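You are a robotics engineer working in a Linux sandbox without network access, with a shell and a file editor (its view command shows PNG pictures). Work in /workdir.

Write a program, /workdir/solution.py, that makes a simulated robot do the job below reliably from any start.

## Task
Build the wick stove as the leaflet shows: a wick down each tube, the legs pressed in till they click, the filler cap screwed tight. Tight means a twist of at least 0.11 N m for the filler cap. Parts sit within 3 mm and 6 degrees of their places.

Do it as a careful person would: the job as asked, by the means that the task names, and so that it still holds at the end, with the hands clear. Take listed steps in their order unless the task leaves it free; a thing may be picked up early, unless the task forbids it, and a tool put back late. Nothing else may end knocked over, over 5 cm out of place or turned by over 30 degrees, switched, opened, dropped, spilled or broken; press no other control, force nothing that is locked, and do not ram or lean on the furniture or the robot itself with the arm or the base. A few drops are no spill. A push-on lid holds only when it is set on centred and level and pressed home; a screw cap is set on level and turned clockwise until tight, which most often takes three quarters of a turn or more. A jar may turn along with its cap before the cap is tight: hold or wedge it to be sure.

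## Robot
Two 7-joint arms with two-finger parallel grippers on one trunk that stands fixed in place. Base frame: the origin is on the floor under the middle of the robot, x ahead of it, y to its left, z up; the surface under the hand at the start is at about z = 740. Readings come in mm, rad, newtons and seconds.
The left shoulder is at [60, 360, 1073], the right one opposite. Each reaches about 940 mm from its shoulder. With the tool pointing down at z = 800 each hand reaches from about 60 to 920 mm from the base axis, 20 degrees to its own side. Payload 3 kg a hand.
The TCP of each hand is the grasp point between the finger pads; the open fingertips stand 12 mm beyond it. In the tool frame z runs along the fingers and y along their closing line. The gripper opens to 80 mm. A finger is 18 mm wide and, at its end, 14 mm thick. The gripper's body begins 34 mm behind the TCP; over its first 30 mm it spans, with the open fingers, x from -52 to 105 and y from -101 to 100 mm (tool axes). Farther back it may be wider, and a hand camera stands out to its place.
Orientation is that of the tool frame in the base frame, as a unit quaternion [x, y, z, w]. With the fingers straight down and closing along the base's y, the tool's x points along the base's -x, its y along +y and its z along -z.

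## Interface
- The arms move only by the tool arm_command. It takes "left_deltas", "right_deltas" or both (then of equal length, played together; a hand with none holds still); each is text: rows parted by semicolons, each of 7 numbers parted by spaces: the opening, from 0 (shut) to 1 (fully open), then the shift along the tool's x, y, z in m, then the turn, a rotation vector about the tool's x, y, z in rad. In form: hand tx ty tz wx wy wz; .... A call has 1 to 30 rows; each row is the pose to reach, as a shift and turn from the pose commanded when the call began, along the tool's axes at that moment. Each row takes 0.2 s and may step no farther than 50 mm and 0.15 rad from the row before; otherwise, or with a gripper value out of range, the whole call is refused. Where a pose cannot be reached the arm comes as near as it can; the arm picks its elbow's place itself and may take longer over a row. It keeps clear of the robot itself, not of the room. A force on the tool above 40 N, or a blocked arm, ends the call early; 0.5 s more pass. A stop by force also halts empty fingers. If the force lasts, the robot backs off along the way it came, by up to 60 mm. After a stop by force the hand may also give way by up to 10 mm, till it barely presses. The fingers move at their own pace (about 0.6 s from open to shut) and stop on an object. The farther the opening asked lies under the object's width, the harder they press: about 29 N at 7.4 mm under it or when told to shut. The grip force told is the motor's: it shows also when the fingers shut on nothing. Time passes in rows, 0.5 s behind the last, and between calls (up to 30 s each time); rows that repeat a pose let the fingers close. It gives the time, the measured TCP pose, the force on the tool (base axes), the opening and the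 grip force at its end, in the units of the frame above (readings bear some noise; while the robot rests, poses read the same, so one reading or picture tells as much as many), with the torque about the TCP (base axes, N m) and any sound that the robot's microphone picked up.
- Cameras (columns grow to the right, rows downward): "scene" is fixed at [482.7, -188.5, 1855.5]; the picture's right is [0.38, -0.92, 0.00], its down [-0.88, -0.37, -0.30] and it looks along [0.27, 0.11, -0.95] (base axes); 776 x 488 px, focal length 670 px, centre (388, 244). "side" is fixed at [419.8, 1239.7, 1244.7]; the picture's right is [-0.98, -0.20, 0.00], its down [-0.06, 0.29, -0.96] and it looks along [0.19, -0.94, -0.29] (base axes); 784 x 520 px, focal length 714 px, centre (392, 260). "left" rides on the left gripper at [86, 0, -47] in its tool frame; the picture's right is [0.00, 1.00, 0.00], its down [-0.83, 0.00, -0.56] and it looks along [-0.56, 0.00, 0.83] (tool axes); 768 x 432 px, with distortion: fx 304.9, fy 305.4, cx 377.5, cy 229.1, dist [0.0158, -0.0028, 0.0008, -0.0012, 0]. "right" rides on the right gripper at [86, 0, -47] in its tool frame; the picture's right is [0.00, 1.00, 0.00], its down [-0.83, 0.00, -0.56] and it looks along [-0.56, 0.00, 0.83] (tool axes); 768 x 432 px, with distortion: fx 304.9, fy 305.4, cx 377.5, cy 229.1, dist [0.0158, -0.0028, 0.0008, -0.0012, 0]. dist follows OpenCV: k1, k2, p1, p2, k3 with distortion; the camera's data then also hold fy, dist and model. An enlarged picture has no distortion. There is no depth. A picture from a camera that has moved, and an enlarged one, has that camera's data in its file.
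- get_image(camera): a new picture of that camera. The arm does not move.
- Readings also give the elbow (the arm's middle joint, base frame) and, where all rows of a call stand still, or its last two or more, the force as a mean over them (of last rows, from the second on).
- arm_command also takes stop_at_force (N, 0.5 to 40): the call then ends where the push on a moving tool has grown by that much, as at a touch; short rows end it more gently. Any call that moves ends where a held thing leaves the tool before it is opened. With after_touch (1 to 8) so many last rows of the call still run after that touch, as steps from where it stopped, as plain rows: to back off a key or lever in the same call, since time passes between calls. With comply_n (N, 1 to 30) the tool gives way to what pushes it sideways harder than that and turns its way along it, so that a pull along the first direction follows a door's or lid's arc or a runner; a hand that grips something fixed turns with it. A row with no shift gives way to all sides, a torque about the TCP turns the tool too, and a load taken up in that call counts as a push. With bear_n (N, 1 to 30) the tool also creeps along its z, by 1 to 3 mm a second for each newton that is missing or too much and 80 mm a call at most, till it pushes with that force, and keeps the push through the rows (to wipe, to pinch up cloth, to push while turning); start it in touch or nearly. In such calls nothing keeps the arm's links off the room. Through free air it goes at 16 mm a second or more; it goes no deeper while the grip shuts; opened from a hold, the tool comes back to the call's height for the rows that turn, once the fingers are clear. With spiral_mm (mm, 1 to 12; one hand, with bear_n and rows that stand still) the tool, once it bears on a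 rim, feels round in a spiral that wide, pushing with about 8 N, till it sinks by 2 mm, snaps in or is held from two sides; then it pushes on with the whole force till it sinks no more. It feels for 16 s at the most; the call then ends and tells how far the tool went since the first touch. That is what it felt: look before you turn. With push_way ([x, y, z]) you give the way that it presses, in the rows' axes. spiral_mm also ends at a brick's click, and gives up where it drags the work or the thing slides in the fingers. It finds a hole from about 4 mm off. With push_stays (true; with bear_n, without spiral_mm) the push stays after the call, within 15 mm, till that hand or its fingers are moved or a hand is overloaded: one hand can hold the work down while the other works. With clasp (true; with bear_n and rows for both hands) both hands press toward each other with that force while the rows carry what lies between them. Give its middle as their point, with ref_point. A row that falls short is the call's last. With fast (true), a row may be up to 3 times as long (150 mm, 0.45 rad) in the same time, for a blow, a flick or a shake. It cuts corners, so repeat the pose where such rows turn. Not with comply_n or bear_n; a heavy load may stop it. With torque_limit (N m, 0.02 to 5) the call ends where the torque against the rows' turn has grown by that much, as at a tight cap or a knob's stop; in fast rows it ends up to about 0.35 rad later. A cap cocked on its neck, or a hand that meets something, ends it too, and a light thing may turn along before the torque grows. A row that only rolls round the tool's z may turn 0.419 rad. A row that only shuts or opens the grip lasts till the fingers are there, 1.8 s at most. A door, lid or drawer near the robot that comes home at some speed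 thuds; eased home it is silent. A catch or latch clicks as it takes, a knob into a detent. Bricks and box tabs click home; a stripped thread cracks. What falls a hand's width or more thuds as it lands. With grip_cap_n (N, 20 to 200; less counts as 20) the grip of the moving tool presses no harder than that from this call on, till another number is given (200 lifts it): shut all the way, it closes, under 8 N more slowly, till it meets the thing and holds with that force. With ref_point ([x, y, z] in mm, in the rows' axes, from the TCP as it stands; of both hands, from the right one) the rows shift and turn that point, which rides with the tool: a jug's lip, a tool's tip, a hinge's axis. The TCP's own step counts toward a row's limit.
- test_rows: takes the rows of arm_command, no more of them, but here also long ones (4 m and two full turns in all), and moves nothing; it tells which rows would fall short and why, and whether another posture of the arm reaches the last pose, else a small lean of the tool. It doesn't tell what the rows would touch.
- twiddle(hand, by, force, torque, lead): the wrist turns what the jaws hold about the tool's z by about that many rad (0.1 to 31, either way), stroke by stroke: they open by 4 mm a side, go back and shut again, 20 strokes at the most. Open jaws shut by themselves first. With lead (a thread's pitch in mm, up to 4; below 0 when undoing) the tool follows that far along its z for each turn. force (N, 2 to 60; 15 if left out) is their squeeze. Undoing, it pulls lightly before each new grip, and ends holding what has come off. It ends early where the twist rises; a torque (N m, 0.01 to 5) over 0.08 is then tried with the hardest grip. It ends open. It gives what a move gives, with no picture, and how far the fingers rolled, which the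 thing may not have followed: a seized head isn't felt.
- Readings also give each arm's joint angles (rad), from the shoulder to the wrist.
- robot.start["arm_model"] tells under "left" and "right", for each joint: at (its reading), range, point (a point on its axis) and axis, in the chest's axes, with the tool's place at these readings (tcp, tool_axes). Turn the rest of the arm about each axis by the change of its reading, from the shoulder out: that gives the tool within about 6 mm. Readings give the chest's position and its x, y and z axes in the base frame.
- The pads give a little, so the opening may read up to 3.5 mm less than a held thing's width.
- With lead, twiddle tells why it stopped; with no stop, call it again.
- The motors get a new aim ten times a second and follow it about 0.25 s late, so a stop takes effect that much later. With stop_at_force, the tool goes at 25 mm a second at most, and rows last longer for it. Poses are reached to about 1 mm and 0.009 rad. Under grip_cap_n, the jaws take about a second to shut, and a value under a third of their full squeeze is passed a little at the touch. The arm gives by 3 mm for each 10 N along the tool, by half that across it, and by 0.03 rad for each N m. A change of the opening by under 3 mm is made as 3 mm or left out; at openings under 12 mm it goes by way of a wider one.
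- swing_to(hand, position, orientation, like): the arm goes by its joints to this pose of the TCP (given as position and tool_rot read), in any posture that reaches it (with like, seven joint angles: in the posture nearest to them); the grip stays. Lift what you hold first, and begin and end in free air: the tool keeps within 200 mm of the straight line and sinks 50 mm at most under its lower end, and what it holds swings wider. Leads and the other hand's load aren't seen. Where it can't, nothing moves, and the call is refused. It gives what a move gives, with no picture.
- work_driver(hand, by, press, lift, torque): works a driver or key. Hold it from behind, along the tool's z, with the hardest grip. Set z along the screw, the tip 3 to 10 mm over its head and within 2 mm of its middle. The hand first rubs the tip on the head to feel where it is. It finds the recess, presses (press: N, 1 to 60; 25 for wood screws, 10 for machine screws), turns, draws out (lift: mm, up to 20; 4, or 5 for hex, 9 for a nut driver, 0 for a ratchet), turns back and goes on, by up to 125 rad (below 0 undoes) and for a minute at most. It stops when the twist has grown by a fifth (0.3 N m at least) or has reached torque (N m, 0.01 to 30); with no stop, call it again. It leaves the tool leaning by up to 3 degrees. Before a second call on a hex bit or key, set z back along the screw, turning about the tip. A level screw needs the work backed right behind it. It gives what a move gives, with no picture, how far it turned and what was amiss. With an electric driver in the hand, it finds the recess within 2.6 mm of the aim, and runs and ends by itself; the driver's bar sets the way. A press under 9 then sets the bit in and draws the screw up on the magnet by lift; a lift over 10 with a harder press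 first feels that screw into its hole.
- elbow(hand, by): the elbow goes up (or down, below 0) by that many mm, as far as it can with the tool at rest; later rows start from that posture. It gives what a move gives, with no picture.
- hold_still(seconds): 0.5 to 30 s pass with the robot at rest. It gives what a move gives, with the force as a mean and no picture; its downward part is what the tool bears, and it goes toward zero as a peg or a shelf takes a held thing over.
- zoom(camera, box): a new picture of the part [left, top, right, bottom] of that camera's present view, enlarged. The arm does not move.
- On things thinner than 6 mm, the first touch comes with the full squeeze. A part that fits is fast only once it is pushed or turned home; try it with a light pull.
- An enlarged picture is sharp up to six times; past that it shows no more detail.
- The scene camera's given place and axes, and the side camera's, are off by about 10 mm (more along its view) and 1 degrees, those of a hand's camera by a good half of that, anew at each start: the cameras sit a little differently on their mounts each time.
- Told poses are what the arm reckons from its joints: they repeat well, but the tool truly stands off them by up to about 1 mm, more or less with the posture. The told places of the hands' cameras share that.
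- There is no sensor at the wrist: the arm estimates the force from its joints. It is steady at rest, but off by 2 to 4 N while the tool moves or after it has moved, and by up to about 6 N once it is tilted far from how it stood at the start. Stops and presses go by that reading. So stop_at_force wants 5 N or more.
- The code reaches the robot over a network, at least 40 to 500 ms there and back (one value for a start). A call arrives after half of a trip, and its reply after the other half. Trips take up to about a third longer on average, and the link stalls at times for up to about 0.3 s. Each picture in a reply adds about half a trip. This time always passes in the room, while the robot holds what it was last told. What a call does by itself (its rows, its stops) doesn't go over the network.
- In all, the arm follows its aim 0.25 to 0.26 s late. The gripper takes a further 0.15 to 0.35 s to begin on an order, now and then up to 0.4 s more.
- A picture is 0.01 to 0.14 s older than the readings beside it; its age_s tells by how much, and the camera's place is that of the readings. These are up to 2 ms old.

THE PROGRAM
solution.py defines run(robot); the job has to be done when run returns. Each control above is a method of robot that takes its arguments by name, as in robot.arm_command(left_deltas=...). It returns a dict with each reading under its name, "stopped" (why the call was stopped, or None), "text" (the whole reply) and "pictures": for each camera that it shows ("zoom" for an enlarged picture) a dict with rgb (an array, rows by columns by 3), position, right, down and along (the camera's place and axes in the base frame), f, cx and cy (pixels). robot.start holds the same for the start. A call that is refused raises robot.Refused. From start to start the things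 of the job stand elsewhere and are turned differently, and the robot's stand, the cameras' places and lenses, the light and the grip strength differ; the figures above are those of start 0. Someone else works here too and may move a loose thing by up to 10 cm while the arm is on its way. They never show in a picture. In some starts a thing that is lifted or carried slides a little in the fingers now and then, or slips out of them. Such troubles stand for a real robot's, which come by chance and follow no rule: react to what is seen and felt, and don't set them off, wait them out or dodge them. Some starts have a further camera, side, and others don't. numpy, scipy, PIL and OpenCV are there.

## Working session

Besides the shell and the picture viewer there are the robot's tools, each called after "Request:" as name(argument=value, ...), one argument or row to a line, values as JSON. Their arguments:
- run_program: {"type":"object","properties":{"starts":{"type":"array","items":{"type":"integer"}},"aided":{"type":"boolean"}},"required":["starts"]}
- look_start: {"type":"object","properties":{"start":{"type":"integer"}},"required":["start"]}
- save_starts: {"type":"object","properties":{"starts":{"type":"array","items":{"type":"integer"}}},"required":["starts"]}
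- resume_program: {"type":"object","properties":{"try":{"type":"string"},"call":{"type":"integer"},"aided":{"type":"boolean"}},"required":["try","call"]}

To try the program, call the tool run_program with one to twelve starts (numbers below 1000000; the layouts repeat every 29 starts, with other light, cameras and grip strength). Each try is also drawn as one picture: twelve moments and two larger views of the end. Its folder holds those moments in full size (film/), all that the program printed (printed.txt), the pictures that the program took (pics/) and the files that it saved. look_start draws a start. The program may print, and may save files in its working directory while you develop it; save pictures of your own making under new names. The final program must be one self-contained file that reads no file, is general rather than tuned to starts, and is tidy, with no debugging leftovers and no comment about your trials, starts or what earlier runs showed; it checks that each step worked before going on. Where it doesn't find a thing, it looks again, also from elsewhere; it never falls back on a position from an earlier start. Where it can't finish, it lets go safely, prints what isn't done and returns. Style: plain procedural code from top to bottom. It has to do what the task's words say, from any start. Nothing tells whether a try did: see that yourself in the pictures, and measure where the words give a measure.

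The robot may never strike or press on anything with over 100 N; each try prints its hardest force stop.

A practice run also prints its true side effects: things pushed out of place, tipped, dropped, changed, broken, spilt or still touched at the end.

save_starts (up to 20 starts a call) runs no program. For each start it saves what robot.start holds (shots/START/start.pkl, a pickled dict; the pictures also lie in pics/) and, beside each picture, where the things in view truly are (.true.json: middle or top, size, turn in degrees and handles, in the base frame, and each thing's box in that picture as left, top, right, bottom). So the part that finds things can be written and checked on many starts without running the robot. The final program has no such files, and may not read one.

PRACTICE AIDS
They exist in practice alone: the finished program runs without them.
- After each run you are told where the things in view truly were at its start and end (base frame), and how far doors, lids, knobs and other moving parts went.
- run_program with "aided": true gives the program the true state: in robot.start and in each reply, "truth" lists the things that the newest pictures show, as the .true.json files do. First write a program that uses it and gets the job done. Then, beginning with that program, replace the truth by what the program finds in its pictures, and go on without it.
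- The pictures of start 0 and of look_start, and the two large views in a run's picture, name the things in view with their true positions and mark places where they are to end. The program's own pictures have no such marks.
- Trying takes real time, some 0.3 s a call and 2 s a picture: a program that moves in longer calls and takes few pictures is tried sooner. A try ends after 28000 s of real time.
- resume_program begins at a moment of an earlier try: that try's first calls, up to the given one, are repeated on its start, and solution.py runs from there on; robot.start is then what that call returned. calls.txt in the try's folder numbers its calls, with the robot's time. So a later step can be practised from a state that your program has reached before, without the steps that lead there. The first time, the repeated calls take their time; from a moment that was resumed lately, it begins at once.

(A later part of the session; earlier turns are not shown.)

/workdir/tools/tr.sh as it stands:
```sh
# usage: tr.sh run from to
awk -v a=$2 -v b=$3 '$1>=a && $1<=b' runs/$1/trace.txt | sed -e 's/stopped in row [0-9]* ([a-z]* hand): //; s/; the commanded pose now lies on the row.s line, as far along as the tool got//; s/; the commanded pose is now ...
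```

Request:
run_program(
  starts=[0],
  aided=true,
)

```text
start 0: the program ran to its end; ended at 1458 s after 742 calls; force stops 3, the hardest at 40 N; side effects: none; picture: runs/015_start0/film.png
truly, at the start (base frame, mm): stove tank middle [806.0, -32.0, 792.0], turned 89.0 degrees; cotton wick middle [576.0, 244.0, 777.0], turned -85.0 degrees; cotton wick middle [616.0, 247.0, 777.0], turned -85.0 degrees; cotton wick middle [580.0, 204.0, 777.0], turned -85.0 degrees; cotton wick middle [619.0, 208.0, 777.0], turned -85.0 degrees; cotton wick middle [583.0, 164.0, 777.0], turned -85.0 degrees; cotton wick middle [623.0, 168.0, 777.0], turned -85.0 degrees; small burner sleeve middle [826.0, 436.0, 776.0], turned 176.0 degrees; large burner sleeve middle [790.0, 237.0, 775.0], turned 21.0 degrees; pan ring middle [828.0, -352.0, 755.0], turned -169.0 degrees; filler cap middle [581.0, 3.0, 751.0], turned 15.0 degrees; stove leg middle [610.0, -65.0, 811.0], turned -97.0 degrees; stove leg middle [605.0, -110.0, 811.0], turned -97.0 degrees; stove leg middle [599.0, -154.0, 811.0], turned -97.0 degrees; wick block middle [599.0, 206.0, 753.0], turned -85.0 degrees; leg block middle [605.0, -110.0, 755.0], turned -97.0 degrees
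truly, at the end (base frame, mm): stove tank middle [873.0, -118.0, 792.0], turned 129.0 degrees; cotton wick middle [913.0, -112.0, 821.0], turned -169.0 degrees; cotton wick middle [887.0, -80.0, 821.0], turned -177.0 degrees; cotton wick middle [898.0, -150.0, 821.0], turned 170.0 degrees; cotton wick middle [832.0, -124.0, 821.0], turned -147.0 degrees; cotton wick middle [858.0, -156.0, 821.0], turned -70.0 degrees; cotton wick middle [847.0, -87.0, 821.0], turned -73.0 degrees; small burner sleeve middle [874.0, -119.0, 871.0], turned -166.0 degrees; large burner sleeve middle [874.0, -119.0, 870.0], turned 37.0 degrees; pan ring middle [875.0, -119.0, 924.0], turned -111.0 degrees; filler cap middle [949.0, -58.0, 823.0], turned -30.0 degrees; stove leg middle [859.0, -25.0, 856.0], turned -131.0 degrees; stove leg middle [962.0, -153.0, 856.0], turned -137.0 degrees; stove leg middle [799.0, -178.0, 856.0], turned -81.0 degrees; wick block middle [599.0, 206.0, 753.0], turned -85.0 degrees; leg block middle [605.0, -110.0, 755.0], turned -97.0 degrees
#135 the left arm did not get there: stopped in row 4 (left hand): the held thing left the tool; the commanded pose is now the measured one
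#136 the cap slipped out of the left hand
#139  truly [([676.0, 327.0, 751.0], 0)]
#151   find_fallen cap  at [676.0, 327.0, 751.0] tilt 1 true-est [0.4, -0.1, -0.2] tilt 0 24s
#208  truly [([721.0, 360.0, 751.0], 0)]
#222   find_fallen cap  at [721.0, 360.0, 751.0] tilt 1 true-est [-0.0, -0.1, -0.1] tilt 0 20s
#277  truly [([720.0, 360.0, 751.0], 0)]
#289   find_fallen cap  at [719.0, 360.0, 751.0] tilt 1 true-est [0.6, 0.1, -0.3] tilt 0 19s
#668 the right arm did not get there: out of its reach
#669 the right arm did not get there: out of its reach
#669 the place for the leg 2 is out of reach
#679  truly []
#697   find_fallen leg 2  at [962.0, -153.0, 856.0] tilt 0 true-est [0.3, -0.3, -0.3] tilt 0 37s
#718 the right arm did not get there: out of its reach
#742 The stove is built.
#742 cpu 225 s, 195 views
```

```bash
cd /workdir && sed -i 's/s\/fit_part\\\/\/\/;/s\/fit_part\\\/\/\/; s\/\\.[0-9]\\([],]\\)\/\\1\/g; s\/bring_tank_near\/btn\/;/' tools/tr.sh && bash tools/tr.sh 015_start0 28 140 150 | grep -v "screw_cap\|travel/move\|rise/move" | cut -d' ' -f1-40 | head -70
```

```text
 29 62.7 settle tank [0.92,691] at [812,-28,786] tilt 1 true-est [-6,-4,6] tilt 0 1s
 33 71.2 search ring 0.0 lost 1s
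 33 71.2 search large sleeve 1.0 at [790,238,775] tilt 0 true-est [-0,-0,-0] tilt 0 1s
 33 71.2 search leg block 1.0 at [604,-109,755] tilt 0 true-est [0,-0,-0] tilt 0 4s
 33 71.2 search wick block 1.0 at [599,206,753] tilt 0 true-est [-0,-0,-0] tilt 0 5s
 33 71.2 search small sleeve 1.0 at [826,436,776] tilt 0 true-est [-0,-0,0] tilt 0 1s
 33 71.2 search cap 1.0 at [580,3,751] tilt 0 true-est [0,-0,0] tilt 0 1s
 36 87.8 search ring 1.0 at [828,-349,756] tilt 0 true-est [-0,-3,-0] tilt 0 2s
 38 94.0 settle tank [0.92,710] at [807,-32,792] tilt 0 true-est [-0,-0,0] tilt 0 0s
 39 94.0 btn/grasp/move r [807,-31,868] F [-1,-0,1] w 64.1 g 0.1 
 40 95.8 btn/grasp/feel r [806,-31,849] F [-0,0,3] w 64.1 g 0.0 
 41 97.8 btn/grasp/set_jaws r [806,-31,849] F [0,0,2] w 47.5 g 28.9 
 42 99.8 _run_module_as_main/_run_code/btn r [778,-12,849] F [2,-0,3] w 47.5 g 28.9 
 43 106.4 btn/let_go/set_jaws r [776,-11,849] F [-0,-0,4] w 63.7 g 0.1 
 45 109.3 settle tank [0,709] at [777,-13,792] tilt 0 true-est [-0,-0,-0] tilt 0 0s
 47 112.4 settle tank [0.89,728] at [777,-13,792] tilt 0 true-est [-0,-0,0] tilt 0 0s
 48 112.4 btn/grasp/move r [777,-12,868] F [-2,0,1] w 63.7 g 0.1 
 49 114.3 btn/grasp/feel r [777,-13,849] F [-0,-0,1] w 63.7 g 0.1 STOP the force on the tool passed its limit at 40 N (the readings are from after the
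 50 116.8 btn/grasp/set_jaws r [776,-13,849] F [-1,-0,1] w 47.5 g 29.4 
 51 118.8 _run_module_as_main/_run_code/btn r [776,-13,849] F [-3,-1,2] w 47.5 g 28.8 
 52 125.4 btn/let_go/set_jaws r [777,-12,849] F [-0,0,2] w 64.4 g 0.0 
 54 128.1 settle tank [0,734] at [778,-13,792] tilt 0 true-est [-0,-0,-0] tilt 0 0s
 56 130.8 settle tank [0,728] at [778,-13,792] tilt 0 true-est [-0,-0,0] tilt 0 0s
 57 130.8 btn/grasp/move r [777,-12,868] F [-1,0,1] w 64.4 g 0.1 
 58 132.8 btn/grasp/feel r [778,-13,849] F [-1,0,2] w 64.4 g 0.1 
 59 134.9 btn/grasp/set_jaws r [778,-12,849] F [-1,0,2] w 47.5 g 28.7 
 60 136.8 _run_module_as_main/_run_code/btn r [778,-13,849] F [-1,-0,5] w 47.5 g 29.3 
 61 143.5 btn/let_go/set_jaws r [778,-13,849] F [-1,0,4] w 64.4 g 0.1 
 63 146.4 settle tank [0.89,723] at [779,-13,792] tilt 0 true-est [-0,-0,0] tilt 0 0s
 65 149.2 settle tank [0,732] at [778,-13,792] tilt 0 true-est [-0,-0,-0] tilt 0 0s
 66 149.2 btn/grasp/move r [778,-13,868] F [-1,0,2] w 64.4 g 0.1 
 67 151.1 btn/grasp/feel r [778,-12,849] F [0,0,3] w 64.4 g 0.1 
 68 153.1 btn/grasp/set_jaws r [778,-12,849] F [-0,0,4] w 47.5 g 29.0 
 69 155.0 _run_module_as_main/_run_code/btn r [777,-20,849] F [-1,3,4] w 47.2 g 28.6 
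 70 161.7 btn/let_go/set_jaws r [777,-20,849] F [-0,0,1] w 64.4 g 0.0 
 72 164.9 settle tank [0.88,724] at [778,-20,792] tilt 0 true-est [-0,-0,-0] tilt 0 0s
 72 164.9 plan cap left tilt 15 room [1] 0.8s
 75 173.4 settle cap [0.86,92] at [580,3,751] tilt 0 true-est [0,0,-0] tilt 0 0s
 76 173.4 pick/grasp/move l [580,2,786] F [1,-1,-0] w 46.1 g 0.0 
 77 176.2 settle cap [0.91,87] at [581,3,751] tilt 0 true-est [0,0,-0] tilt 0 0s
 78 176.2 pick/grasp/feel l [580,1,757] F [0,-2,-0] w 46.1 g 0.1 
 79 179.5 pick/grasp/set_jaws l [580,1,756] F [1,-3,-0] w 31.3 g 28.8 
 80 181.1 _run_code/pick/move l [580,2,786] F [-0,-0,-1] w 31.3 g 29.4 
 82 184.7 measure_held cap 1.0 at [581,1,914] tilt 0 true-est [-0,0,-0] tilt 0 0s
 85 189.5 measure_held cap 1.0 at [679,320,795] tilt 0 true-est [-0,0,0] tilt 1 0s
 86 189.5 _run_code/set_in/move l [679,320,772] F [1,-2,0] w 31.3 g 28.8 
 87 191.3 _run_code/set_in/feel l [679,320,756] F [1,-0,0] w 31.3 g 29.2 STOP force
 88 193.7 leave/let_go/set_jaws l [679,320,756] F [1,-0,0] w 46.1 g 0.1 
 92 204.6 settle tank [0.88,734] at [777,-20,792] tilt 0 true-est [-0,0,-0] tilt 0 0s
 93 204.6 btn/grasp/move r [777,-20,867] F [-1,0,3] w 64.4 g 0.0 
 94 207.2 btn/grasp/feel r [777,-20,849] F [-1,0,3] w 64.4 g 0.0 
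 95 209.2 btn/grasp/set_jaws r [777,-20,849] F [-1,-0,5] w 47.5 g 28.7 
 96 211.1 _run_module_as_main/_run_code/btn r [777,-20,849] F [-4,-1,6] w 47.5 g 29.1 
 97 217.8 btn/let_go/set_jaws r [777,-20,849] F [-1,0,3] w 64.4 g 0.1 
 99 221.0 settle tank [0.89,724] at [778,-20,792] tilt 0 true-est [-0,-0,-0] tilt 0 0s
101 223.7 settle tank [0.89,728] at [778,-20,792] tilt 0 true-est [-0,-0,0] tilt 0 0s
102 223.7 btn/grasp/move r [777,-20,868] F [-1,0,1] w 64.4 g 0.1 
103 225.7 btn/grasp/feel r [777,-19,849] F [-1,-0,3] w 64.4 g 0.0 
104 227.7 btn/grasp/set_jaws r [777,-19,849] F [-1,-0,4] w 47.5 g 28.7 
105 229.6 _run_module_as_main/_run_code/btn r [777,-19,849] F [-1,-0,4] w 47.5 g 29.3 
106 236.3 btn/let_go/set_jaws r [777,-19,849] F [-1,-0,4] w 64.4 g 0.0 
108 239.1 settle tank [0,724] at [778,-20,792] tilt 0 true-est [-0,-0,0] tilt 0 0s
110 241.4 settle tank [0.89,733] at [778,-20,792] tilt 0 true-est [-0,-0,-0] tilt 0 0s
111 241.4 btn/grasp/move r [777,-19,868] F [-0,-0,3] w 64.4 g 0.1 
112 243.3 btn/grasp/feel r [777,-19,849] F [-1,-1,4] w 64.4 g 0.0 
113 245.3 btn/grasp/set_jaws r [777,-19,849] F [-1,-1,5] w 47.5 g 29.2 
114 246.8 _run_module_as_main/_run_code/btn r [777,-19,849] F [-2,-1,5] w 47.5 g 28.9 
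115 253.4 btn/let_go/set_jaws r [777,-20,849] F [-2,-1,4] w 64.4 g 0.3 
117 256.1 settle tank [0.89,726] at [778,-19,792] tilt 0 true-est [-0,-0,0] tilt 0 0s
119 258.8 settle tank [0.89,728] at [778,-20,792] tilt 0 true-est [-0,-0,0] tilt 0 0s
```

```bash
cd /workdir && ls && wc -l src/*.py && cat build.sh && cat src/a_geom.py src/b_model.py
```

```text
__pycache__
build.sh
dev
final.py
pics
runs
shots
solution.py
src
src_v1
start0
tmp
tools
   88 src/a_geom.py
   84 src/b_model.py
  118 src/c_world.py
  195 src/d_arm.py
  276 src/e_sight.py
  138 src/f_look.py
  185 src/g_plan.py
  242 src/h_job.py
   65 src/z_dev.py
 1391 total
cd /workdir; cat src/[a-y]_*.py > final.py; if [ "$1" = final ]; then cp final.py solution.py; else cat final.py src/z_dev.py $1 > solution.py; fi; python -m py_compile solution.py; wc -l final.py
"""Builds the wick stove in the leaflet's order: filler cap, wicks, small sleeve, large sleeve, legs, pan ring.

Things are found and measured by fitting edge models to pictures from the hand cameras.
Lengths are in mm. Poses are 4 x 4 matrices; many functions also take stacks of them.
"""
import cv2
import numpy as np
from scipy.ndimage import minimum_filter
from scipy.optimize import least_squares
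from scipy.spatial.transform import Rotation

# ---------------------------------------------------------------- geometry

TABLE = 740.0
UP = np.array([0.0, 0.0, 1.0])


def frame(position=(0, 0, 0), turn=(0, 0, 0)):
    position, turn = np.broadcast_arrays(position, turn)
    pose = np.tile(np.eye(4), (*turn.shape[:-1], 1, 1))
    pose[..., :3, :3] = Rotation.from_rotvec(np.array(turn, float)).as_matrix()
    pose[..., :3, 3] = position
    return pose


def upright(x=0, y=0, z=0, yaw=0):
    return frame((x, y, z), np.multiply.outer(yaw, UP))


def sloped(degrees):
    return frame(turn=np.multiply.outer(np.radians(degrees), (0, 1, 0)))


def inverse(pose):
    return np.linalg.inv(pose)


def apply(pose, points):
    return np.asarray(points) @ pose[..., :3, :3].swapaxes(-1, -2) + pose[..., None, :3, 3]


def raised(pose, height):
    return frame(np.multiply.outer(height, UP)) @ pose


def length(vectors):
    return np.linalg.norm(vectors, axis=-1)


def unit(vectors):
    return vectors / (length(vectors)[..., None] + 1e-9)


def yaw_of(pose):
    return np.arctan2(pose[..., 1, 0], pose[..., 0, 0])


def turn_of(pose):
    return Rotation.from_matrix(pose[..., :3, :3]).as_rotvec()


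def apart(first, second):
    return length(first[..., :3, 3] - second[..., :3, 3])


def angle_between(first, second):
    return length(turn_of(inverse(first) @ second))


def polar(radius, degrees):
    return radius * np.cos(np.radians(degrees)), radius * np.sin(np.radians(degrees))


def combined(firsts, seconds):
    """Every pose of the first stack, followed by every pose of the second."""
    return (np.reshape(firsts, (-1, 1, 4, 4)) @ seconds).reshape(-1, 4, 4)


def grid(xs, ys, zs):
    return np.stack(np.meshgrid(xs, ys, zs), -1).reshape(-1, 3)


def poses_around(pose, span, step, yaws=(0,), lifts=(0,)):
    steps = np.arange(-(span // step), span // step + 1) * step
    shifts = grid(steps, steps, lifts)[:, None]
    poses = np.tile(np.float32(upright(yaw=yaws) @ pose), (len(shifts), 1, 1, 1))
    poses[..., :3, 3] = pose[:3, 3] + shifts
    return poses.reshape(-1, 4, 4)


# ---------------------------------------------------------------- shapes
# An edge is a row: point, tangent, and how far the outline stands off the point as seen by a camera.
# A solid is a tube along z: x, y, inner radius, outer radius, bottom, top.

def circle(x, y, z, radius):
    a = np.linspace(0, 2 * np.pi, int(8 * np.sqrt(radius)), endpoint=False)
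    return np.c_[x + radius * np.cos(a), y + radius * np.sin(a), z + 0 * a, -np.sin(a), np.cos(a), 0 * a, 0 * a]


def line(start, end, aside=0.0):
    way = np.subtract(end, start)
    count = int(2 * np.sqrt(length(way)))
    along = (np.arange(count) + 0.5) / count
    return np.c_[start + along[:, None] * way, np.tile([*unit(way), aside], (count, 1))]


def flanks(x, y, radius, bottom, top):
    return np.vstack([line((x, y, bottom), (x, y, top), side * radius) for side in (1, -1)])


def rectangle(x, y, z):
    corners = [(x, y, z), (-x, y, z), (-x, -y, z), (x, -y, z)]
    return np.vstack([line(corners[i - 1], corners[i]) for i in range(4)])


def bevel(x, y, z, radius, lower_radius, depth):
    return np.vstack([circle(x, y, z, radius), circle(x, y, z - depth, lower_radius)])


def shape(height, edges, solids, repeats=0):
    """repeats is how often the shape looks the same in a full turn, or 0 if it is round."""
    return dict(height=height, edges=np.vstack(edges), solids=solids, repeats=repeats)


TUBES = [polar(41, 30 + 60 * i) for i in range(6)]
SOCKETS = [polar(95, 60 + 120 * i) for i in range(3)]
WICK_HOLES = [(x, y) for x in (-40, 0, 40) for y in (-20, 20)]
LEG_HOLES = [(x, 0) for x in (-45, 0, 45)]
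NECK = circle(97, 0, 85.3, 8.4)
SHAPES = {
    'tank': shape(
        104,
        [bevel(0, 0, 103.1, 62.5, 59.9, 0), circle(0, 0, 104, 21), bevel(0, 0, 50, 113, 119.7, 8.3),
         NECK, flanks(97, 0, 10.3, 52, 74)]
        + [bevel(x, y, 95.4, 6.5, 4.4, 2.3) for x, y in TUBES]
        + [bevel(x, y, 70.1, 7.8, 5.7, 2) for x, y in SOCKETS] + [circle(x, y, 70.1, 10.5) for x, y in SOCKETS],
        [(0, 0, 0, 119.7, 0, 41.7), (0, 0, 0, 113, 0, 50), (0, 0, 0, 62.5, 50, 93), (0, 0, 59, 62.5, 92, 103),
         (0, 0, 0, 23.5, 92, 101), (97, 0, 0, 10.3, 50, 85)] + [(x, y, 0, 10.5, 50, 68) for x, y in SOCKETS], 1),
    'ring': shape(
        31,
        [bevel(0, 0, 13, r, r, 3.8) for r in (84.2, 105.8)] + [bevel(x, y, 13.7, 3.6, 13.5, 13.5) for x, y in SOCKETS]
        + [line((*polar(43, a), z), (*polar(end, a), z), side)
           for a in (0, 120, 240) for side in (-2.4, 2.4) for z, end in ((15.1, 82), (29.7, 102))],
        [(0, 0, 84.2, 105.8, 9.2, 13)] + [(x, y, 0, 13.5, 0, 13.7) for x, y in SOCKETS]
        + [(*polar(r, a), 0, 2.4, 15, 29.7) for a in (0, 120, 240) for r in range(42, 104, 4)], 3),
    'large sleeve': shape(
        70.4, [bevel(0, 0, z, 56.9, 53.7, 0) for z in (0, 70.4)] + [flanks(0, 0, 56.9, 0, 70)],
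        [(0, 0, 53.7, 56.9, 0, 70.4)]),
    'leg block': shape(30, [rectangle(70, 28, 30)] + [circle(x, y, 30, 6.3) for x, y in LEG_HOLES], [], 2),
    'wick block': shape(26, [rectangle(62, 40, 26)] + [circle(x, y, 26, 5) for x, y in WICK_HOLES], [], 2),
    'small sleeve': shape(
        72, [bevel(0, 0, 69, 28, 28, 69), circle(0, 0, 0, 25), flanks(0, 0, 28, 0, 69)], [(0, 0, 0, 28, 0, 69)]),
    'cap': shape(
        22, [bevel(0, 0, 0.3, 16, 12, 0.3), bevel(0, 0, 22, 14, 15.9, 3), flanks(0, 0, 16.2, 1, 18)],
        [(0, 0, 0, 15.9, 0, 19), (0, 0, 0, 14, 1, 22)]),
    'wick': shape(
        63, [bevel(0, 0, 63, 3.1, 3.1, 63), flanks(0, 0, 4, 2, 46), flanks(0, 0, 4, 46, 61)],
        [(0, 0, 0, 4, 2, 61), (0, 0, 0, 3.1, 0, 63)]),
    'leg': shape(
        131, [bevel(0, 0, 117.5, 5.5, 5.5, 115.5), flanks(0, 0, 5.5, 2, 117), flanks(0, 0, 3, 118, 127)],
        [(0, 0, 0, 5.5, 2, 117.5), (0, 0, 0, 3, 0, 130)]),
}
# Spots on a thing, and the bounds of their brightness (against the whole picture), redness and yellowness.
COLOURS = {
    'tank': (circle(0, 0, 50, 108), (0, -9, -9), (9, -0.2, 9)),
    'ring': (circle(0, 0, 13, 95), (0, -9, -9), (0.8, 0.22, 9)),
    'large sleeve': (circle(0, 0, 70.4, 55.3), (0.6, -0.25, -9), (9, 0.2, 9)),
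    'small sleeve': (circle(0, 0, 70, 20), (0.6, -0.25, -9), (9, 0.16, 9)),
    'cap': (circle(0, 0, 21, 14), (0.4, 0.18, 0.45), (9, 9, 9)),
    'wick': (line((0, 0, 2), (0, 0, 61)), (0.8, -0.25, -9), (9, 0.16, 9)),
    'leg': (line((0, 0, 2), (0, 0, 117)), (0, -9, -9), (0.7, 9, 9)),
}
```

```bash
cd /workdir && cat src/c_world.py src/d_arm.py
```

```text
# ---------------------------------------------------------------- what is where

SIDES = {'left': 1, 'right': -1}
readings = {}  # the robot's newest readings
openings = {}  # hand: the opening asked of it
mounts = {}  # hand: how its camera sits off the place that the robot tells
things = {}  # name: (holder, pose in the holder); a holder is 'room', 'nowhere', a hand or another thing
heard = set()  # the sounds since a part was last lifted
aims = []  # the tool pose last aimed at
shunned = []  # the tool poses that led to trouble with the present part


class Trouble(Exception):
    """A step did not work."""


def kind(name):
    return name.rstrip(' 123456')


def where(name):
    if name in ('room', 'nowhere'):
        return np.eye(4)
    if name in SIDES:
        return frame(readings[name + '_position'], Rotation.from_quat(readings[name + '_tool_rot']).as_rotvec())
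    holder, pose = things[name]
    return where(holder) @ pose


def centre_of(name):
    return upright(z=SHAPES[kind(name)]['height'] / 2)


def middle(name, pose=None):
    return ((where(name) if pose is None else pose) @ centre_of(name))[..., :3, 3]


def ends(name):
    """A part's own axes, and the same turned end for end."""
    return centre_of(name) @ frame(turn=[(0, 0, 0), (np.pi, 0, 0)]) @ inverse(centre_of(name))


def note(name, pose, holder=None):
    holder = holder or things[name][0]
    things[name] = holder, inverse(where(holder)) @ frame(pose[:3, 3], turn_of(pose))


def lose(name):
    note(name, where(name), 'nowhere')


def held_by(holder):
    return [name for name in things if things[name][0] == holder]


def family(name):
    return [name] + [member for child in held_by(name) for member in family(child)]


def known():
    return [name for root in ('room', *SIDES) for name in family(root)[1:]]


def outline(name):
    return np.vstack([apply(where(member), SHAPES[kind(member)]['edges'][:, :3]) for member in family(name)])


def skin(name):
    """Points all over a part, about its middle, on which it can come to rest."""
    points = np.vstack([circle(x, y, z, outer)[:, :3] for x, y, _, outer, bottom, top in SHAPES[kind(name)]['solids']
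                        for z in np.linspace(bottom, top, 2 + int((top - bottom) / 14))])
    return apply(inverse(centre_of(name)), points)


def cells(points):
    return np.round((points[..., :2] + (0, 1000)) / 2).clip(0, 999).astype(np.int32)


def height_map(skip=None, margin=0):
    """The top of whatever stands on the table, but for one thing, in cells of 2 mm and widened by margin."""
    heights = np.full((1000, 1000), TABLE, np.float32)
    for name in set(family('room')[1:]) - set(family(skip)):
        pose = where(name)
        pieces = [(apply(pose, bevel(x, y, top, outer, outer, top - bottom)[:, :3]), inner)
                  for x, y, inner, outer, bottom, top in SHAPES[kind(name)]['solids']]
        for points, inner in pieces or [(apply(pose, SHAPES[name]['edges'][:, :3]), 0)]:
            layer = np.zeros_like(heights)
            cv2.fillConvexPoly(layer, cv2.convexHull(cells(points)), float(points[:, 2].max()))
            if inner and abs(pose[2, 2]) > 0.99:
                cv2.circle(layer, cells(points.mean(0)).tolist(), int(inner / 2), 0, -1)
            np.maximum(heights, layer, out=heights)
    return cv2.dilate(heights, cv2.getStructuringElement(cv2.MORPH_ELLIPSE, (margin + 1, margin + 1)))


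def clearance(heights, points):
    """How far each set of points could sink before it meets the height map."""
    spots = cells(points)
    return (points[..., 2] - heights[spots[..., 1], spots[..., 0]]).min(-1)


def box_points(x, y, z, spacing):
    return grid(*[np.linspace(low, high, 2 + int((high - low) / spacing)) for low, high in (x, y, z)])


def hand_points(opening):
    """Points that fill the fingers, the gripper's body, the camera and the flange, in the tool's axes."""
    half = opening / 2
    finger = np.vstack([box_points((-9, 9), (half, half + 14), (-8, 12), 6),
                        box_points((-10, 10), (half, half + 20), (-18, -9), 8),
                        box_points((-11, 11), (half, half + 27), (-34, -19), 10)])
    return np.vstack([finger, finger * (1, -1, 1),
                      box_points((-22, 22), (-101, 101), (-44, -34), 11),
                      box_points((-32, 32), (-101, 101), (-64, -54), 14),
                      box_points((-52, -20), (-35, 35), (-90, -47), 14),
                      box_points((35, 107), (-45, 45), (-78, -44), 14),
                      box_points((-55, 55), (-55, 55), (-200, -100), 30)])


# ---------------------------------------------------------------- reach

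def shoulder(hand):
    return np.add(readings['chest position'], readings['arm_model'][hand]['point'][0])


def bearing(hand, position):
    way = np.subtract(position, shoulder(hand))
    return np.arctan2(way[..., 1], way[..., 0])


def nearer_hand(position):
    return min(SIDES, key=lambda hand: length(position - shoulder(hand)))


def tool_pose(position, heading, tilt):
    """Fingers down and camera toward heading; a tilt (degrees) swings the fingers forward and the camera up."""
    return upright(*position, heading) @ sloped(-tilt) @ np.diag([1, -1, -1, 1])


def facing(hand, position, tilt, swivel=0):
    """A tool pose with the camera away from the shoulder, or swivelled outward from there (degrees)."""
    return tool_pose(position, bearing(hand, position) + SIDES[hand] * np.radians(swivel), tilt)


def lean_and_swivel(hand, pose):
    axis = np.cross(-UP, pose[..., :3, 2])
    lean = unit(axis) * np.arctan2(length(axis), -pose[..., 2, 2])[..., None]
    swivel = np.degrees(yaw_of(frame(turn=-lean) @ pose) - bearing(hand, pose[..., :3, 3])) * SIDES[hand]
    return lean, (swivel + 45) % 360 - 45


def sideways(hand, pose):
    """How much of the tool's lean is not straight away from the shoulder."""
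    return length(pose[..., :2, 2]) - (pose[..., :2, 2] * unit(pose[..., :2, 3] - shoulder(hand)[:2])).sum(-1)


def easy(hand, pose):
    """Whether the arm takes this pose in its plain posture, elbow up and forearm untwisted."""
    lean, swivel = lean_and_swivel(hand, pose)
    return (abs(swivel - 135) < 152) & (length(lean) < 0.66) & (sideways(hand, pose) < 0.3)


def overreach(hand, pose):
    flange = pose[..., :3, 3] - 207 * pose[..., :3, 2] - shoulder(hand)
    return np.hypot(length(np.cross(flange, pose[..., :3, 2])) - 88, (flange * pose[..., :3, 2]).sum(-1)) - 709


def within_reach(hand, pose, spare=0):
    """The same tool pose, drawn in toward the shoulder if it is too far out."""
    pose = pose.copy()
    for _ in range(5):
        excess = np.maximum(0, overreach(hand, pose) + spare)
        pose[..., :2, 3] -= unit(pose[..., :2, 3] - shoulder(hand)[:2]) * excess[..., None]
    return pose


def arm_layout(hand, angles):
    """For each row of joint angles: a point on each joint's axis, these axes, and the tool's pose."""
    model = readings['arm_model'][hand]
    pose, points, axes = frame([readings['chest position']] * len(angles)), [], []
    for turn, point, axis in zip((angles - model['at']).T, np.array(model['point']), np.array(model['axis'])):
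        points.append(apply(pose, [point])[:, 0])
        axes.append(pose[:, :3, :3] @ axis)
        pose = pose @ frame(point, turn[:, None] * axis) @ frame(-point)
    tool = frame(model['tcp'], turn_of(np.transpose(model['tool_axes'])))
    return np.stack(points, 1), np.stack(axes, 1), pose @ tool


def solve_arm(hand, poses, angles):
    """Joint angles for these tool poses, starting from a guess, and whether they reach them."""
    low, high = (np.array(readings['arm_model'][hand]['range']) + (0.2, -0.2)).T
    for fade in np.linspace(1, 0, 25):
        points, axes, tools = arm_layout(hand, angles)
        error = np.c_[(poses - tools)[:, :3, 3] / 300, turn_of(poses @ inverse(tools))]
        slopes = np.concatenate([np.cross(axes, tools[:, None, :3, 3] - points) / 300, axes], 2)
        springs = fade * np.array([0, 0, 0.02, 0, 0.002, 0, 0])
        pull = slopes @ error[..., None] - (springs * angles)[..., None]
        step = np.linalg.solve(slopes @ slopes.swapaxes(1, 2) + np.diag(springs + 0.01), pull)[..., 0]
        angles = angles + step / np.maximum(1, 2 * abs(step[:, :6]).max(1, keepdims=True))
        angles[:, :6] = angles[:, :6].clip(low[:6], high[:6])
    angles[:, 6] = (angles[:, 6] - low[6]) % (2 * np.pi) + low[6]
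    return angles, (length(error) < 0.005) & (angles[:, 6] < high[6])


def overhead(hand, pose):
    """The same tool pose at a height where the arm can swing freely."""
    return within_reach(hand, raised(pose, np.maximum(0, TABLE + 370 - pose[..., 2, 3])), 20)


def postures(hand, poses):
    """Joint angles at these poses and overhead of them, and whether the arm gets straight from one to the other."""
    guess = np.tile([0, 0.7, 0, 1.6, 0, 0.9, 0], (len(poses), 1))
    guess[:, 0] = -bearing(hand, poses[:, :3, 3])
    guess[:, 6] = -yaw_of(inverse(arm_layout(hand, guess)[2]) @ poses)
    below, reached = solve_arm(hand, poses, guess)
    above, reached_above = solve_arm(hand, overhead(hand, poses), below)
    return below, above, reached & reached_above & (abs(above - below).max(1) < 1.5)


# ---------------------------------------------------------------- moving

def command(robot, hand, poses, **options):
    """Take the tool through these poses. Give the reason if it was stopped."""
    rows = [(openings[hand] / 80, *step[:3, 3] / 1000, *turn_of(step)) for step in inverse(where(hand)) @ poses]
    text = ';'.join(' '.join(f'{value:.6f}' for value in row) for row in rows)
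    take_note(hand, robot.arm_command(**{hand + '_deltas': text}, **options))
    return readings['stopped']


def take_note(hand, reply):
    readings.update(reply)
    heard.update(sound for sound in ('snap', 'thud') if sound in reply['text'])
    for name in held_by(hand):
        if readings[hand + '_width'] < 1.5:
            lose(name)
            raise Trouble(f'the {name} slipped out of the {hand} hand')


def path(hand, goal, stride):
    """Poses along a straight line, the wrist turning the way round that keeps it off its limit."""
    start = where(hand)
    (first_lean, first_swivel), (last_lean, last_swivel) = lean_and_swivel(hand, start), lean_and_swivel(hand, goal)
    swivels = np.radians(np.unwrap([first_swivel, last_swivel], discont=325, period=360)) * SIDES[hand]
    first = np.r_[start[:3, 3], first_lean, bearing(hand, start[:3, 3]) + swivels[0]]
    last = np.r_[goal[:3, 3], last_lean, bearing(hand, goal[:3, 3]) + swivels[1]]
    count = 1 + int(max(apart(start, goal) / stride, length((last - first)[3:]) / 0.125))
    return [within_reach(hand, frame(step[:3], step[3:6]) @ tool_pose((0, 0, 0), step[6], 0))
            for step in np.linspace(first, last, count + 1)[1:]]


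def move(robot, hand, goal, stride=35):
    poses = path(hand, goal, stride)
    stopped = command(robot, hand, poses[:22])
    if stopped or apart(where(hand), poses[:22][-1]) > 6 or angle_between(where(hand), poses[:22][-1]) > 0.06:
        raise Trouble(f'the {hand} arm did not get there: {stopped or "out of its reach"}')
    if len(poses) > 22:
        move(robot, hand, goal, stride)


def feel(robot, hand, goal, force=7):
    """Go slowly, and stop at a touch."""
    return command(robot, hand, path(hand, goal, max(3, apart(where(hand), goal) / 28)), stop_at_force=force)


def set_jaws(robot, hand, opening):
    openings[hand] = opening
    command(robot, hand, [where(hand)] * 2)
    return readings[hand + '_width']


def aloft(hand, pose):
    """The same tool pose, raised until the hand and its load pass over everything on the table."""
    load = [apply(inverse(where(hand)), outline(name)) for name in held_by(hand)]
    lowest = apply(pose, np.vstack([hand_points(80), *load]))[:, 2].min()
    highest = max([TABLE + 137] + [outline(name)[:, 2].max() for name in held_by('room') + ['tank']])
    return raised(pose, max(0, highest + (60 if held_by('nowhere') else 25) - lowest))


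def rise(robot, hand):
    if apart(where(hand), aloft(hand, where(hand))) > 2:
        move(robot, hand, aloft(hand, where(hand)), 20)


def swing(robot, hand, goal):
    """Change the arm's posture, high above the table, for one that suits the goal."""
    command(robot, hand, path(hand, overhead(hand, where(hand)), 25))
    above, angles = overhead(hand, goal), postures(hand, goal[None])[1][0]
    take_note(hand, robot.swing_to(hand=hand, position=above[:3, 3].tolist(), like=angles.tolist(),
                                   orientation=Rotation.from_rotvec(turn_of(above)).as_quat().tolist()))


def travel(robot, hand, goal, opening=None):
    """Go up, across and down to the goal."""
    rise(robot, hand)
    here, angles = where(hand), np.abs(readings[hand + '_joint angles'])
    plain = easy(hand, here) and easy(hand, goal) and max(angles[2], angles[4]) < 1.3
    if not plain and (apart(aloft(hand, goal), here) > 60 or angle_between(here, goal) > 0.3):
        swing(robot, hand, goal)
    openings[hand] = opening or openings[hand]
    if apart(goal, aloft(hand, goal)) > 2:
        move(robot, hand, aloft(hand, goal))
    move(robot, hand, goal)


def park(robot, hand):
    rest = facing(hand, (600, 20 + 400 * SIDES[hand], TABLE + 320), 20)
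    if apart(where(hand), rest) > 10:
        travel(robot, hand, aloft(hand, rest))


def make_way(robot, hand):
    park(robot, 'left' if hand == 'right' else 'right')
```

```bash
cd /workdir && cat src/g_plan.py
```

```text
# ---------------------------------------------------------------- choosing grips and places

def grips_across(radius, height, tilts):
    """Grips on a round part. The steep ones are for when it lies on its side, and keep the fingertips within it."""
    grips = []
    for tilt in tilts:
        depth = 12 * abs(np.sin(np.radians(tilt))) + 9 * abs(np.cos(np.radians(tilt)))
        back = max(0, depth - radius - 0.7) if abs(tilt) > 36 else 0
        grips.append(tool_pose((-np.sign(tilt) * back, 0, height), 0, tilt))
    return grips


WICKS = [f'wick {i + 1}' for i in range(6)]
LEGS = [f'leg {i + 1}' for i in range(3)]
ORDER = ['cap', *WICKS, 'small sleeve', 'large sleeve', *LEGS, 'ring']
ALL_ROUND = upright(yaw=np.radians(range(0, 360, 10)))
STEEP = (-45, -55, -70, -90)
# width: what the jaws read on it. opening: how wide they come to it. grips: tool poses on it, the best first.
# seats: where it ends on the tank. above: how far over its seat it is let go. entry: how far it goes in till there.
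# slack: how much higher it may stop and still be in.
PARTS = {
    'tank': dict(width=47, opening=64, grips=[tool_pose((0, 0, 107.5 + tilt / 9), 0, tilt) for tilt in (0, 12, 25)]),
    'cap': dict(width=31, opening=46, seats=[upright(97, 0, 71.7)], above=5.6, entry=9, slack=2.5,
                grips=grips_across(16, 14, [0]) + grips_across(16, 17, (15, 30)) + grips_across(16, 16, STEEP)),
    'wick': dict(width=7, opening=22, seats=[upright(x, y, 50) for x, y in TUBES], above=25, entry=21, slack=10,
                 grips=grips_across(4, 50, (20, 30, 10)) + grips_across(4, 52, STEEP)),
    'small sleeve': dict(width=55, opening=72, seats=[upright(z=95)], above=0, entry=18, slack=3,
                         grips=grips_across(28, 55, (20, 30, 10, 0)) + grips_across(28, 52, STEEP)),
    'large sleeve': dict(width=4, opening=15, seats=[upright(z=95)], above=0, entry=18, slack=3,
                         grips=[tool_pose((0, y, 64), 0, tilt) for tilt in (20, 30, 36, 0, -40) for y in (-55.3, 55.3)]),
    'leg': dict(width=11, opening=26, seats=[upright(x, y, 50.5) for x, y in SOCKETS], above=0, entry=20, slack=10,
                grips=grips_across(5.5, 100, (20, 30, 10)) + grips_across(5.5, 85, STEEP)),
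    'ring': dict(width=5, opening=22, seats=[upright(z=168.3)], above=0, entry=14, slack=3,
                 grips=[tool_pose((56, 0, 21), np.pi, tilt) for tilt in (10, 0, 20, 30)]
                 + [tool_pose((56, 0, 21), 0, tilt) for tilt in (0, -15, 20)]),
}
BLOCKS = {'wick': ('wick block', WICK_HOLES), 'leg': ('leg block', LEG_HOLES)}


def turns(name):
    """The turns about its own axis that leave a part looking the same."""
    return ALL_ROUND[::12] if name == 'ring' else ALL_ROUND


def alike(name):
    return combined(turns(name), ends(name)[:2 if kind(name) in ('wick', 'large sleeve') else 1])


def vacant(name, holder, places):
    others = [things[other][1] for other in held_by(holder) if kind(other) == kind(name) and other != name]
    return np.array([place for place in places if all(length((place - other)[:2, 3]) > 10 for other in others)])


def free_seats(name):
    return vacant(name, 'tank', PARTS[kind(name)]['seats'])


def free_holes(name):
    block, holes = BLOCKS[kind(name)]
    return block, vacant(name, block, [upright(x, y, 6) for x, y in holes])


def obstacle_maps(name):
    return height_map(name, 2), height_map(name, 12)


def pose_costs(hand, poses, maps, opening, limit=np.inf):
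    """How awkward or cramped each tool pose is: infinite where it cannot be taken, or is no better than the limit."""
    spare = -np.maximum(overreach(hand, poses), overreach(hand, raised(poses, 70)))
    tip, flange = (SIDES[hand] * (poses[:, 1, 3] - back * poses[:, 1, 2]) for back in (0, 207))
    plain = easy(hand, poses)
    costs = 0.3 * (20 - spare).clip(0) + np.where(plain, 20, 5) * sideways(hand, poses)
    costs += np.where(plain, 0.02 * abs(lean_and_swivel(hand, poses)[1]), 40) + 60 * abs(poses[:, 2, 1])
    for pose in shunned:
        costs += 30 * ((apart(pose, poses) < 20) & (angle_between(pose, poses) < 0.4))
    open_ = (spare > 2) & (poses[:, 2, 2] < -0.4) & (abs(poses[:, 2, 1]) < 0.55) & (costs < limit)
    open_ &= (np.minimum(tip, flange) > -200) & (flange < np.maximum(tip + 10, 480))
    tight, roomy = (clearance(heights, apply(poses[open_], hand_points(opening))) for heights in maps)
    costs[open_] += np.where(tight > -2, 8 * (3 - tight).clip(0) + 0.5 * (10 - roomy).clip(0, 20), np.inf)
    costs[~open_] = np.inf
    odd = ~plain & (costs < limit)
    if odd.any():
        angles, _, reached = postures(hand, poses[odd])
        wrists = arm_layout(hand, angles)[0][:, 4, None] + box_points((-60, 60), (-60, 60), (-80, -80), 10)
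        costs[odd] += np.where(reached & (clearance(maps[1], wrists) > 0), 15 * (0.6 - angles[:, 5]).clip(0), np.inf)
    return np.where(costs < limit, costs, np.inf)


def table_spots(name):
    """A few free spots on the table that are handy for the arms, each with every heading."""
    spots = grid(range(600, 841, 40), range(-400, 441, 40), TABLE)
    spots = spots[clearance(height_map(name, 2 * int(length(skin(name)).max() / 2) + 16), spots[:, None]) > -1]
    spots = spots[np.argsort(length(spots - middle(name)) + length(spots - (650, 0, TABLE)))[:30:2]]
    return combined(frame(spots), ALL_ROUND[::2])


def resting(name, slopes):
    """Poses of a part that leans by these slopes and just touches the ground."""
    poses = sloped(slopes)
    return raised(poses, -apply(poses, skin(name))[..., 2].min(-1)) @ inverse(centre_of(name))


def destinations(name, maps):
    """Holders and places for a part, the best first: its seats, standing elsewhere, lying where it can be stood up."""
    part = PARTS[kind(name)]
    yield 'tank', combined(raised(free_seats(name), part['above']), alike(name))
    if kind(name) in BLOCKS:
        block, holes = free_holes(name)
        yield block, combined(holes, alike(name))
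    else:
        yield 'room', combined(table_spots(name), combined(resting(name, (0, 18, -18)), alike(name)[:2]))
    spots, righting = table_spots(name), resting(name, [-90]) @ part['grips'][-len(STEEP)]
    if name not in ('ring', 'large sleeve') and len(spots):
        costs = np.min([pose_costs(hand, spots @ righting, maps, part['opening']) for hand in SIDES], 0)
        lying = combined(resting(name, (-90, -72, -108) if name == 'cap' else [-90]), ALL_ROUND[::18])
        yield 'room', combined(spots[costs < costs.min() + 8], lying)


def plan(name):
    """Choose a hand and a grip that suit both where the part is and where it goes next. Give these and that place."""
    part, maps = PARTS[kind(name)], obstacle_maps(name)
    for holder, places in destinations(name, maps):
        least, best = np.inf, None
        for hand in sorted(SIDES, key=lambda side: side != nearer_hand(middle(name))) if len(places) else []:
            for rank, grip in enumerate(combined(ends(name), part['grips'])):
                handicap = rank % len(part['grips']) + max(0, -middle(name)[1] * SIDES[hand] / 15)
                poses = where(name) @ turns(name) @ grip
                taking = handicap + pose_costs(hand, poses, maps, part['opening'], least - handicap)
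                taking[poses[:, 2, 0] < -0.3] = np.inf
                if taking.min() < least:
                    setting = pose_costs(hand, where(holder) @ places @ grip, maps, part['opening'], least - taking.min())
                    if setting.min() < np.inf:
                        least, best = taking.min() + setting.min(), (hand, turns(name)[taking.argmin()], grip)
        if best:
            hand, turn, grip = best
            note(name, where(name) @ turn)
            return hand, grip, holder, places
    raise Trouble(f'no hand can take the {name} to its place')


def stretch(tanks):
    """By how much the boss or the farthest open seat would lie beyond easy reach, for each of these poses of the tank."""
    excess = [np.min([length(tanks[..., :2, 3] - shoulder(hand)[:2]) for hand in SIDES], 0) - 790]
    for name in set(ORDER) - set(held_by('tank')):
        base = shoulder(nearer_hand(middle(name)))[:2]
        handy = {'cap': 770, 'ring': 770, 'leg': 825}.get(kind(name), 830)
        excess += [length((tanks @ seat)[..., :2, 3] - base) - handy for seat in free_seats(name)]
    return np.max(excess, 0)


def tank_spots():
    """The poses to which the tank can be slid without meeting anything, the best first."""
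    here = where('tank')
    others = np.vstack([outline(name) for name in held_by('room')])[::2, :2]
    others = others[length(others - here[:2, 3]) > 121]
    spots = poses_around(here, 240, 10)
    spots = spots[spots[:, 0, 3] >= min(690, here[0, 3] - 1)]
    gaps = np.array([length(here[:2, 3] + share * (spots[:, None, :2, 3] - here[:2, 3]) - others).min(1) - 120
                     for share in np.linspace(0, 1, 9)])
    spots = combined(spots[gaps.min(0) >= min(20, gaps[0, 0] - 1)], ALL_ROUND)
    effort = length(spots[:, :2, 3] - here[:2, 3]) + 60 * length(spots[:, :2, 0] - here[:2, 0])
    if things['cap'][0] == 'room':
        effort += 10 * np.maximum(0, 180 - length(spots[:, :2, 3] - where('cap')[:2, 3]))
    return spots[np.argsort(20 * stretch(spots).clip(-8) + effort)]


def track(spot, turning):
    """The poses through which the tank slides to this spot."""
    here, shares = where('tank'), np.linspace(0, 1, 31)
    turn = yaw_of(inverse(here) @ spot) * turning
    return frame(np.outer(shares, (spot - here)[:3, 3])) @ here @ upright(yaw=shares * turn)


def plan_slide(spot):
    """A hand and a grip on the boss that take the tank to this spot, and whether that grip is firm enough to turn it."""
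    for rank, grip in enumerate(PARTS['tank']['grips']):
        for hand in sorted(SIDES, key=lambda side: side != nearer_hand(spot[:3, 3])):
            poses = [pose @ ALL_ROUND @ grip for pose in track(spot, rank == 0)]
            costs = pose_costs(hand, poses[0], obstacle_maps(None), PARTS['tank']['opening'])
            costs[~np.all([easy(hand, step) & (overreach(hand, step) < -2) for step in poses], 0)] = np.inf
            if costs.min() < np.inf:
                return hand, ALL_ROUND[costs.argmin()] @ grip, rank == 0
    return None
```

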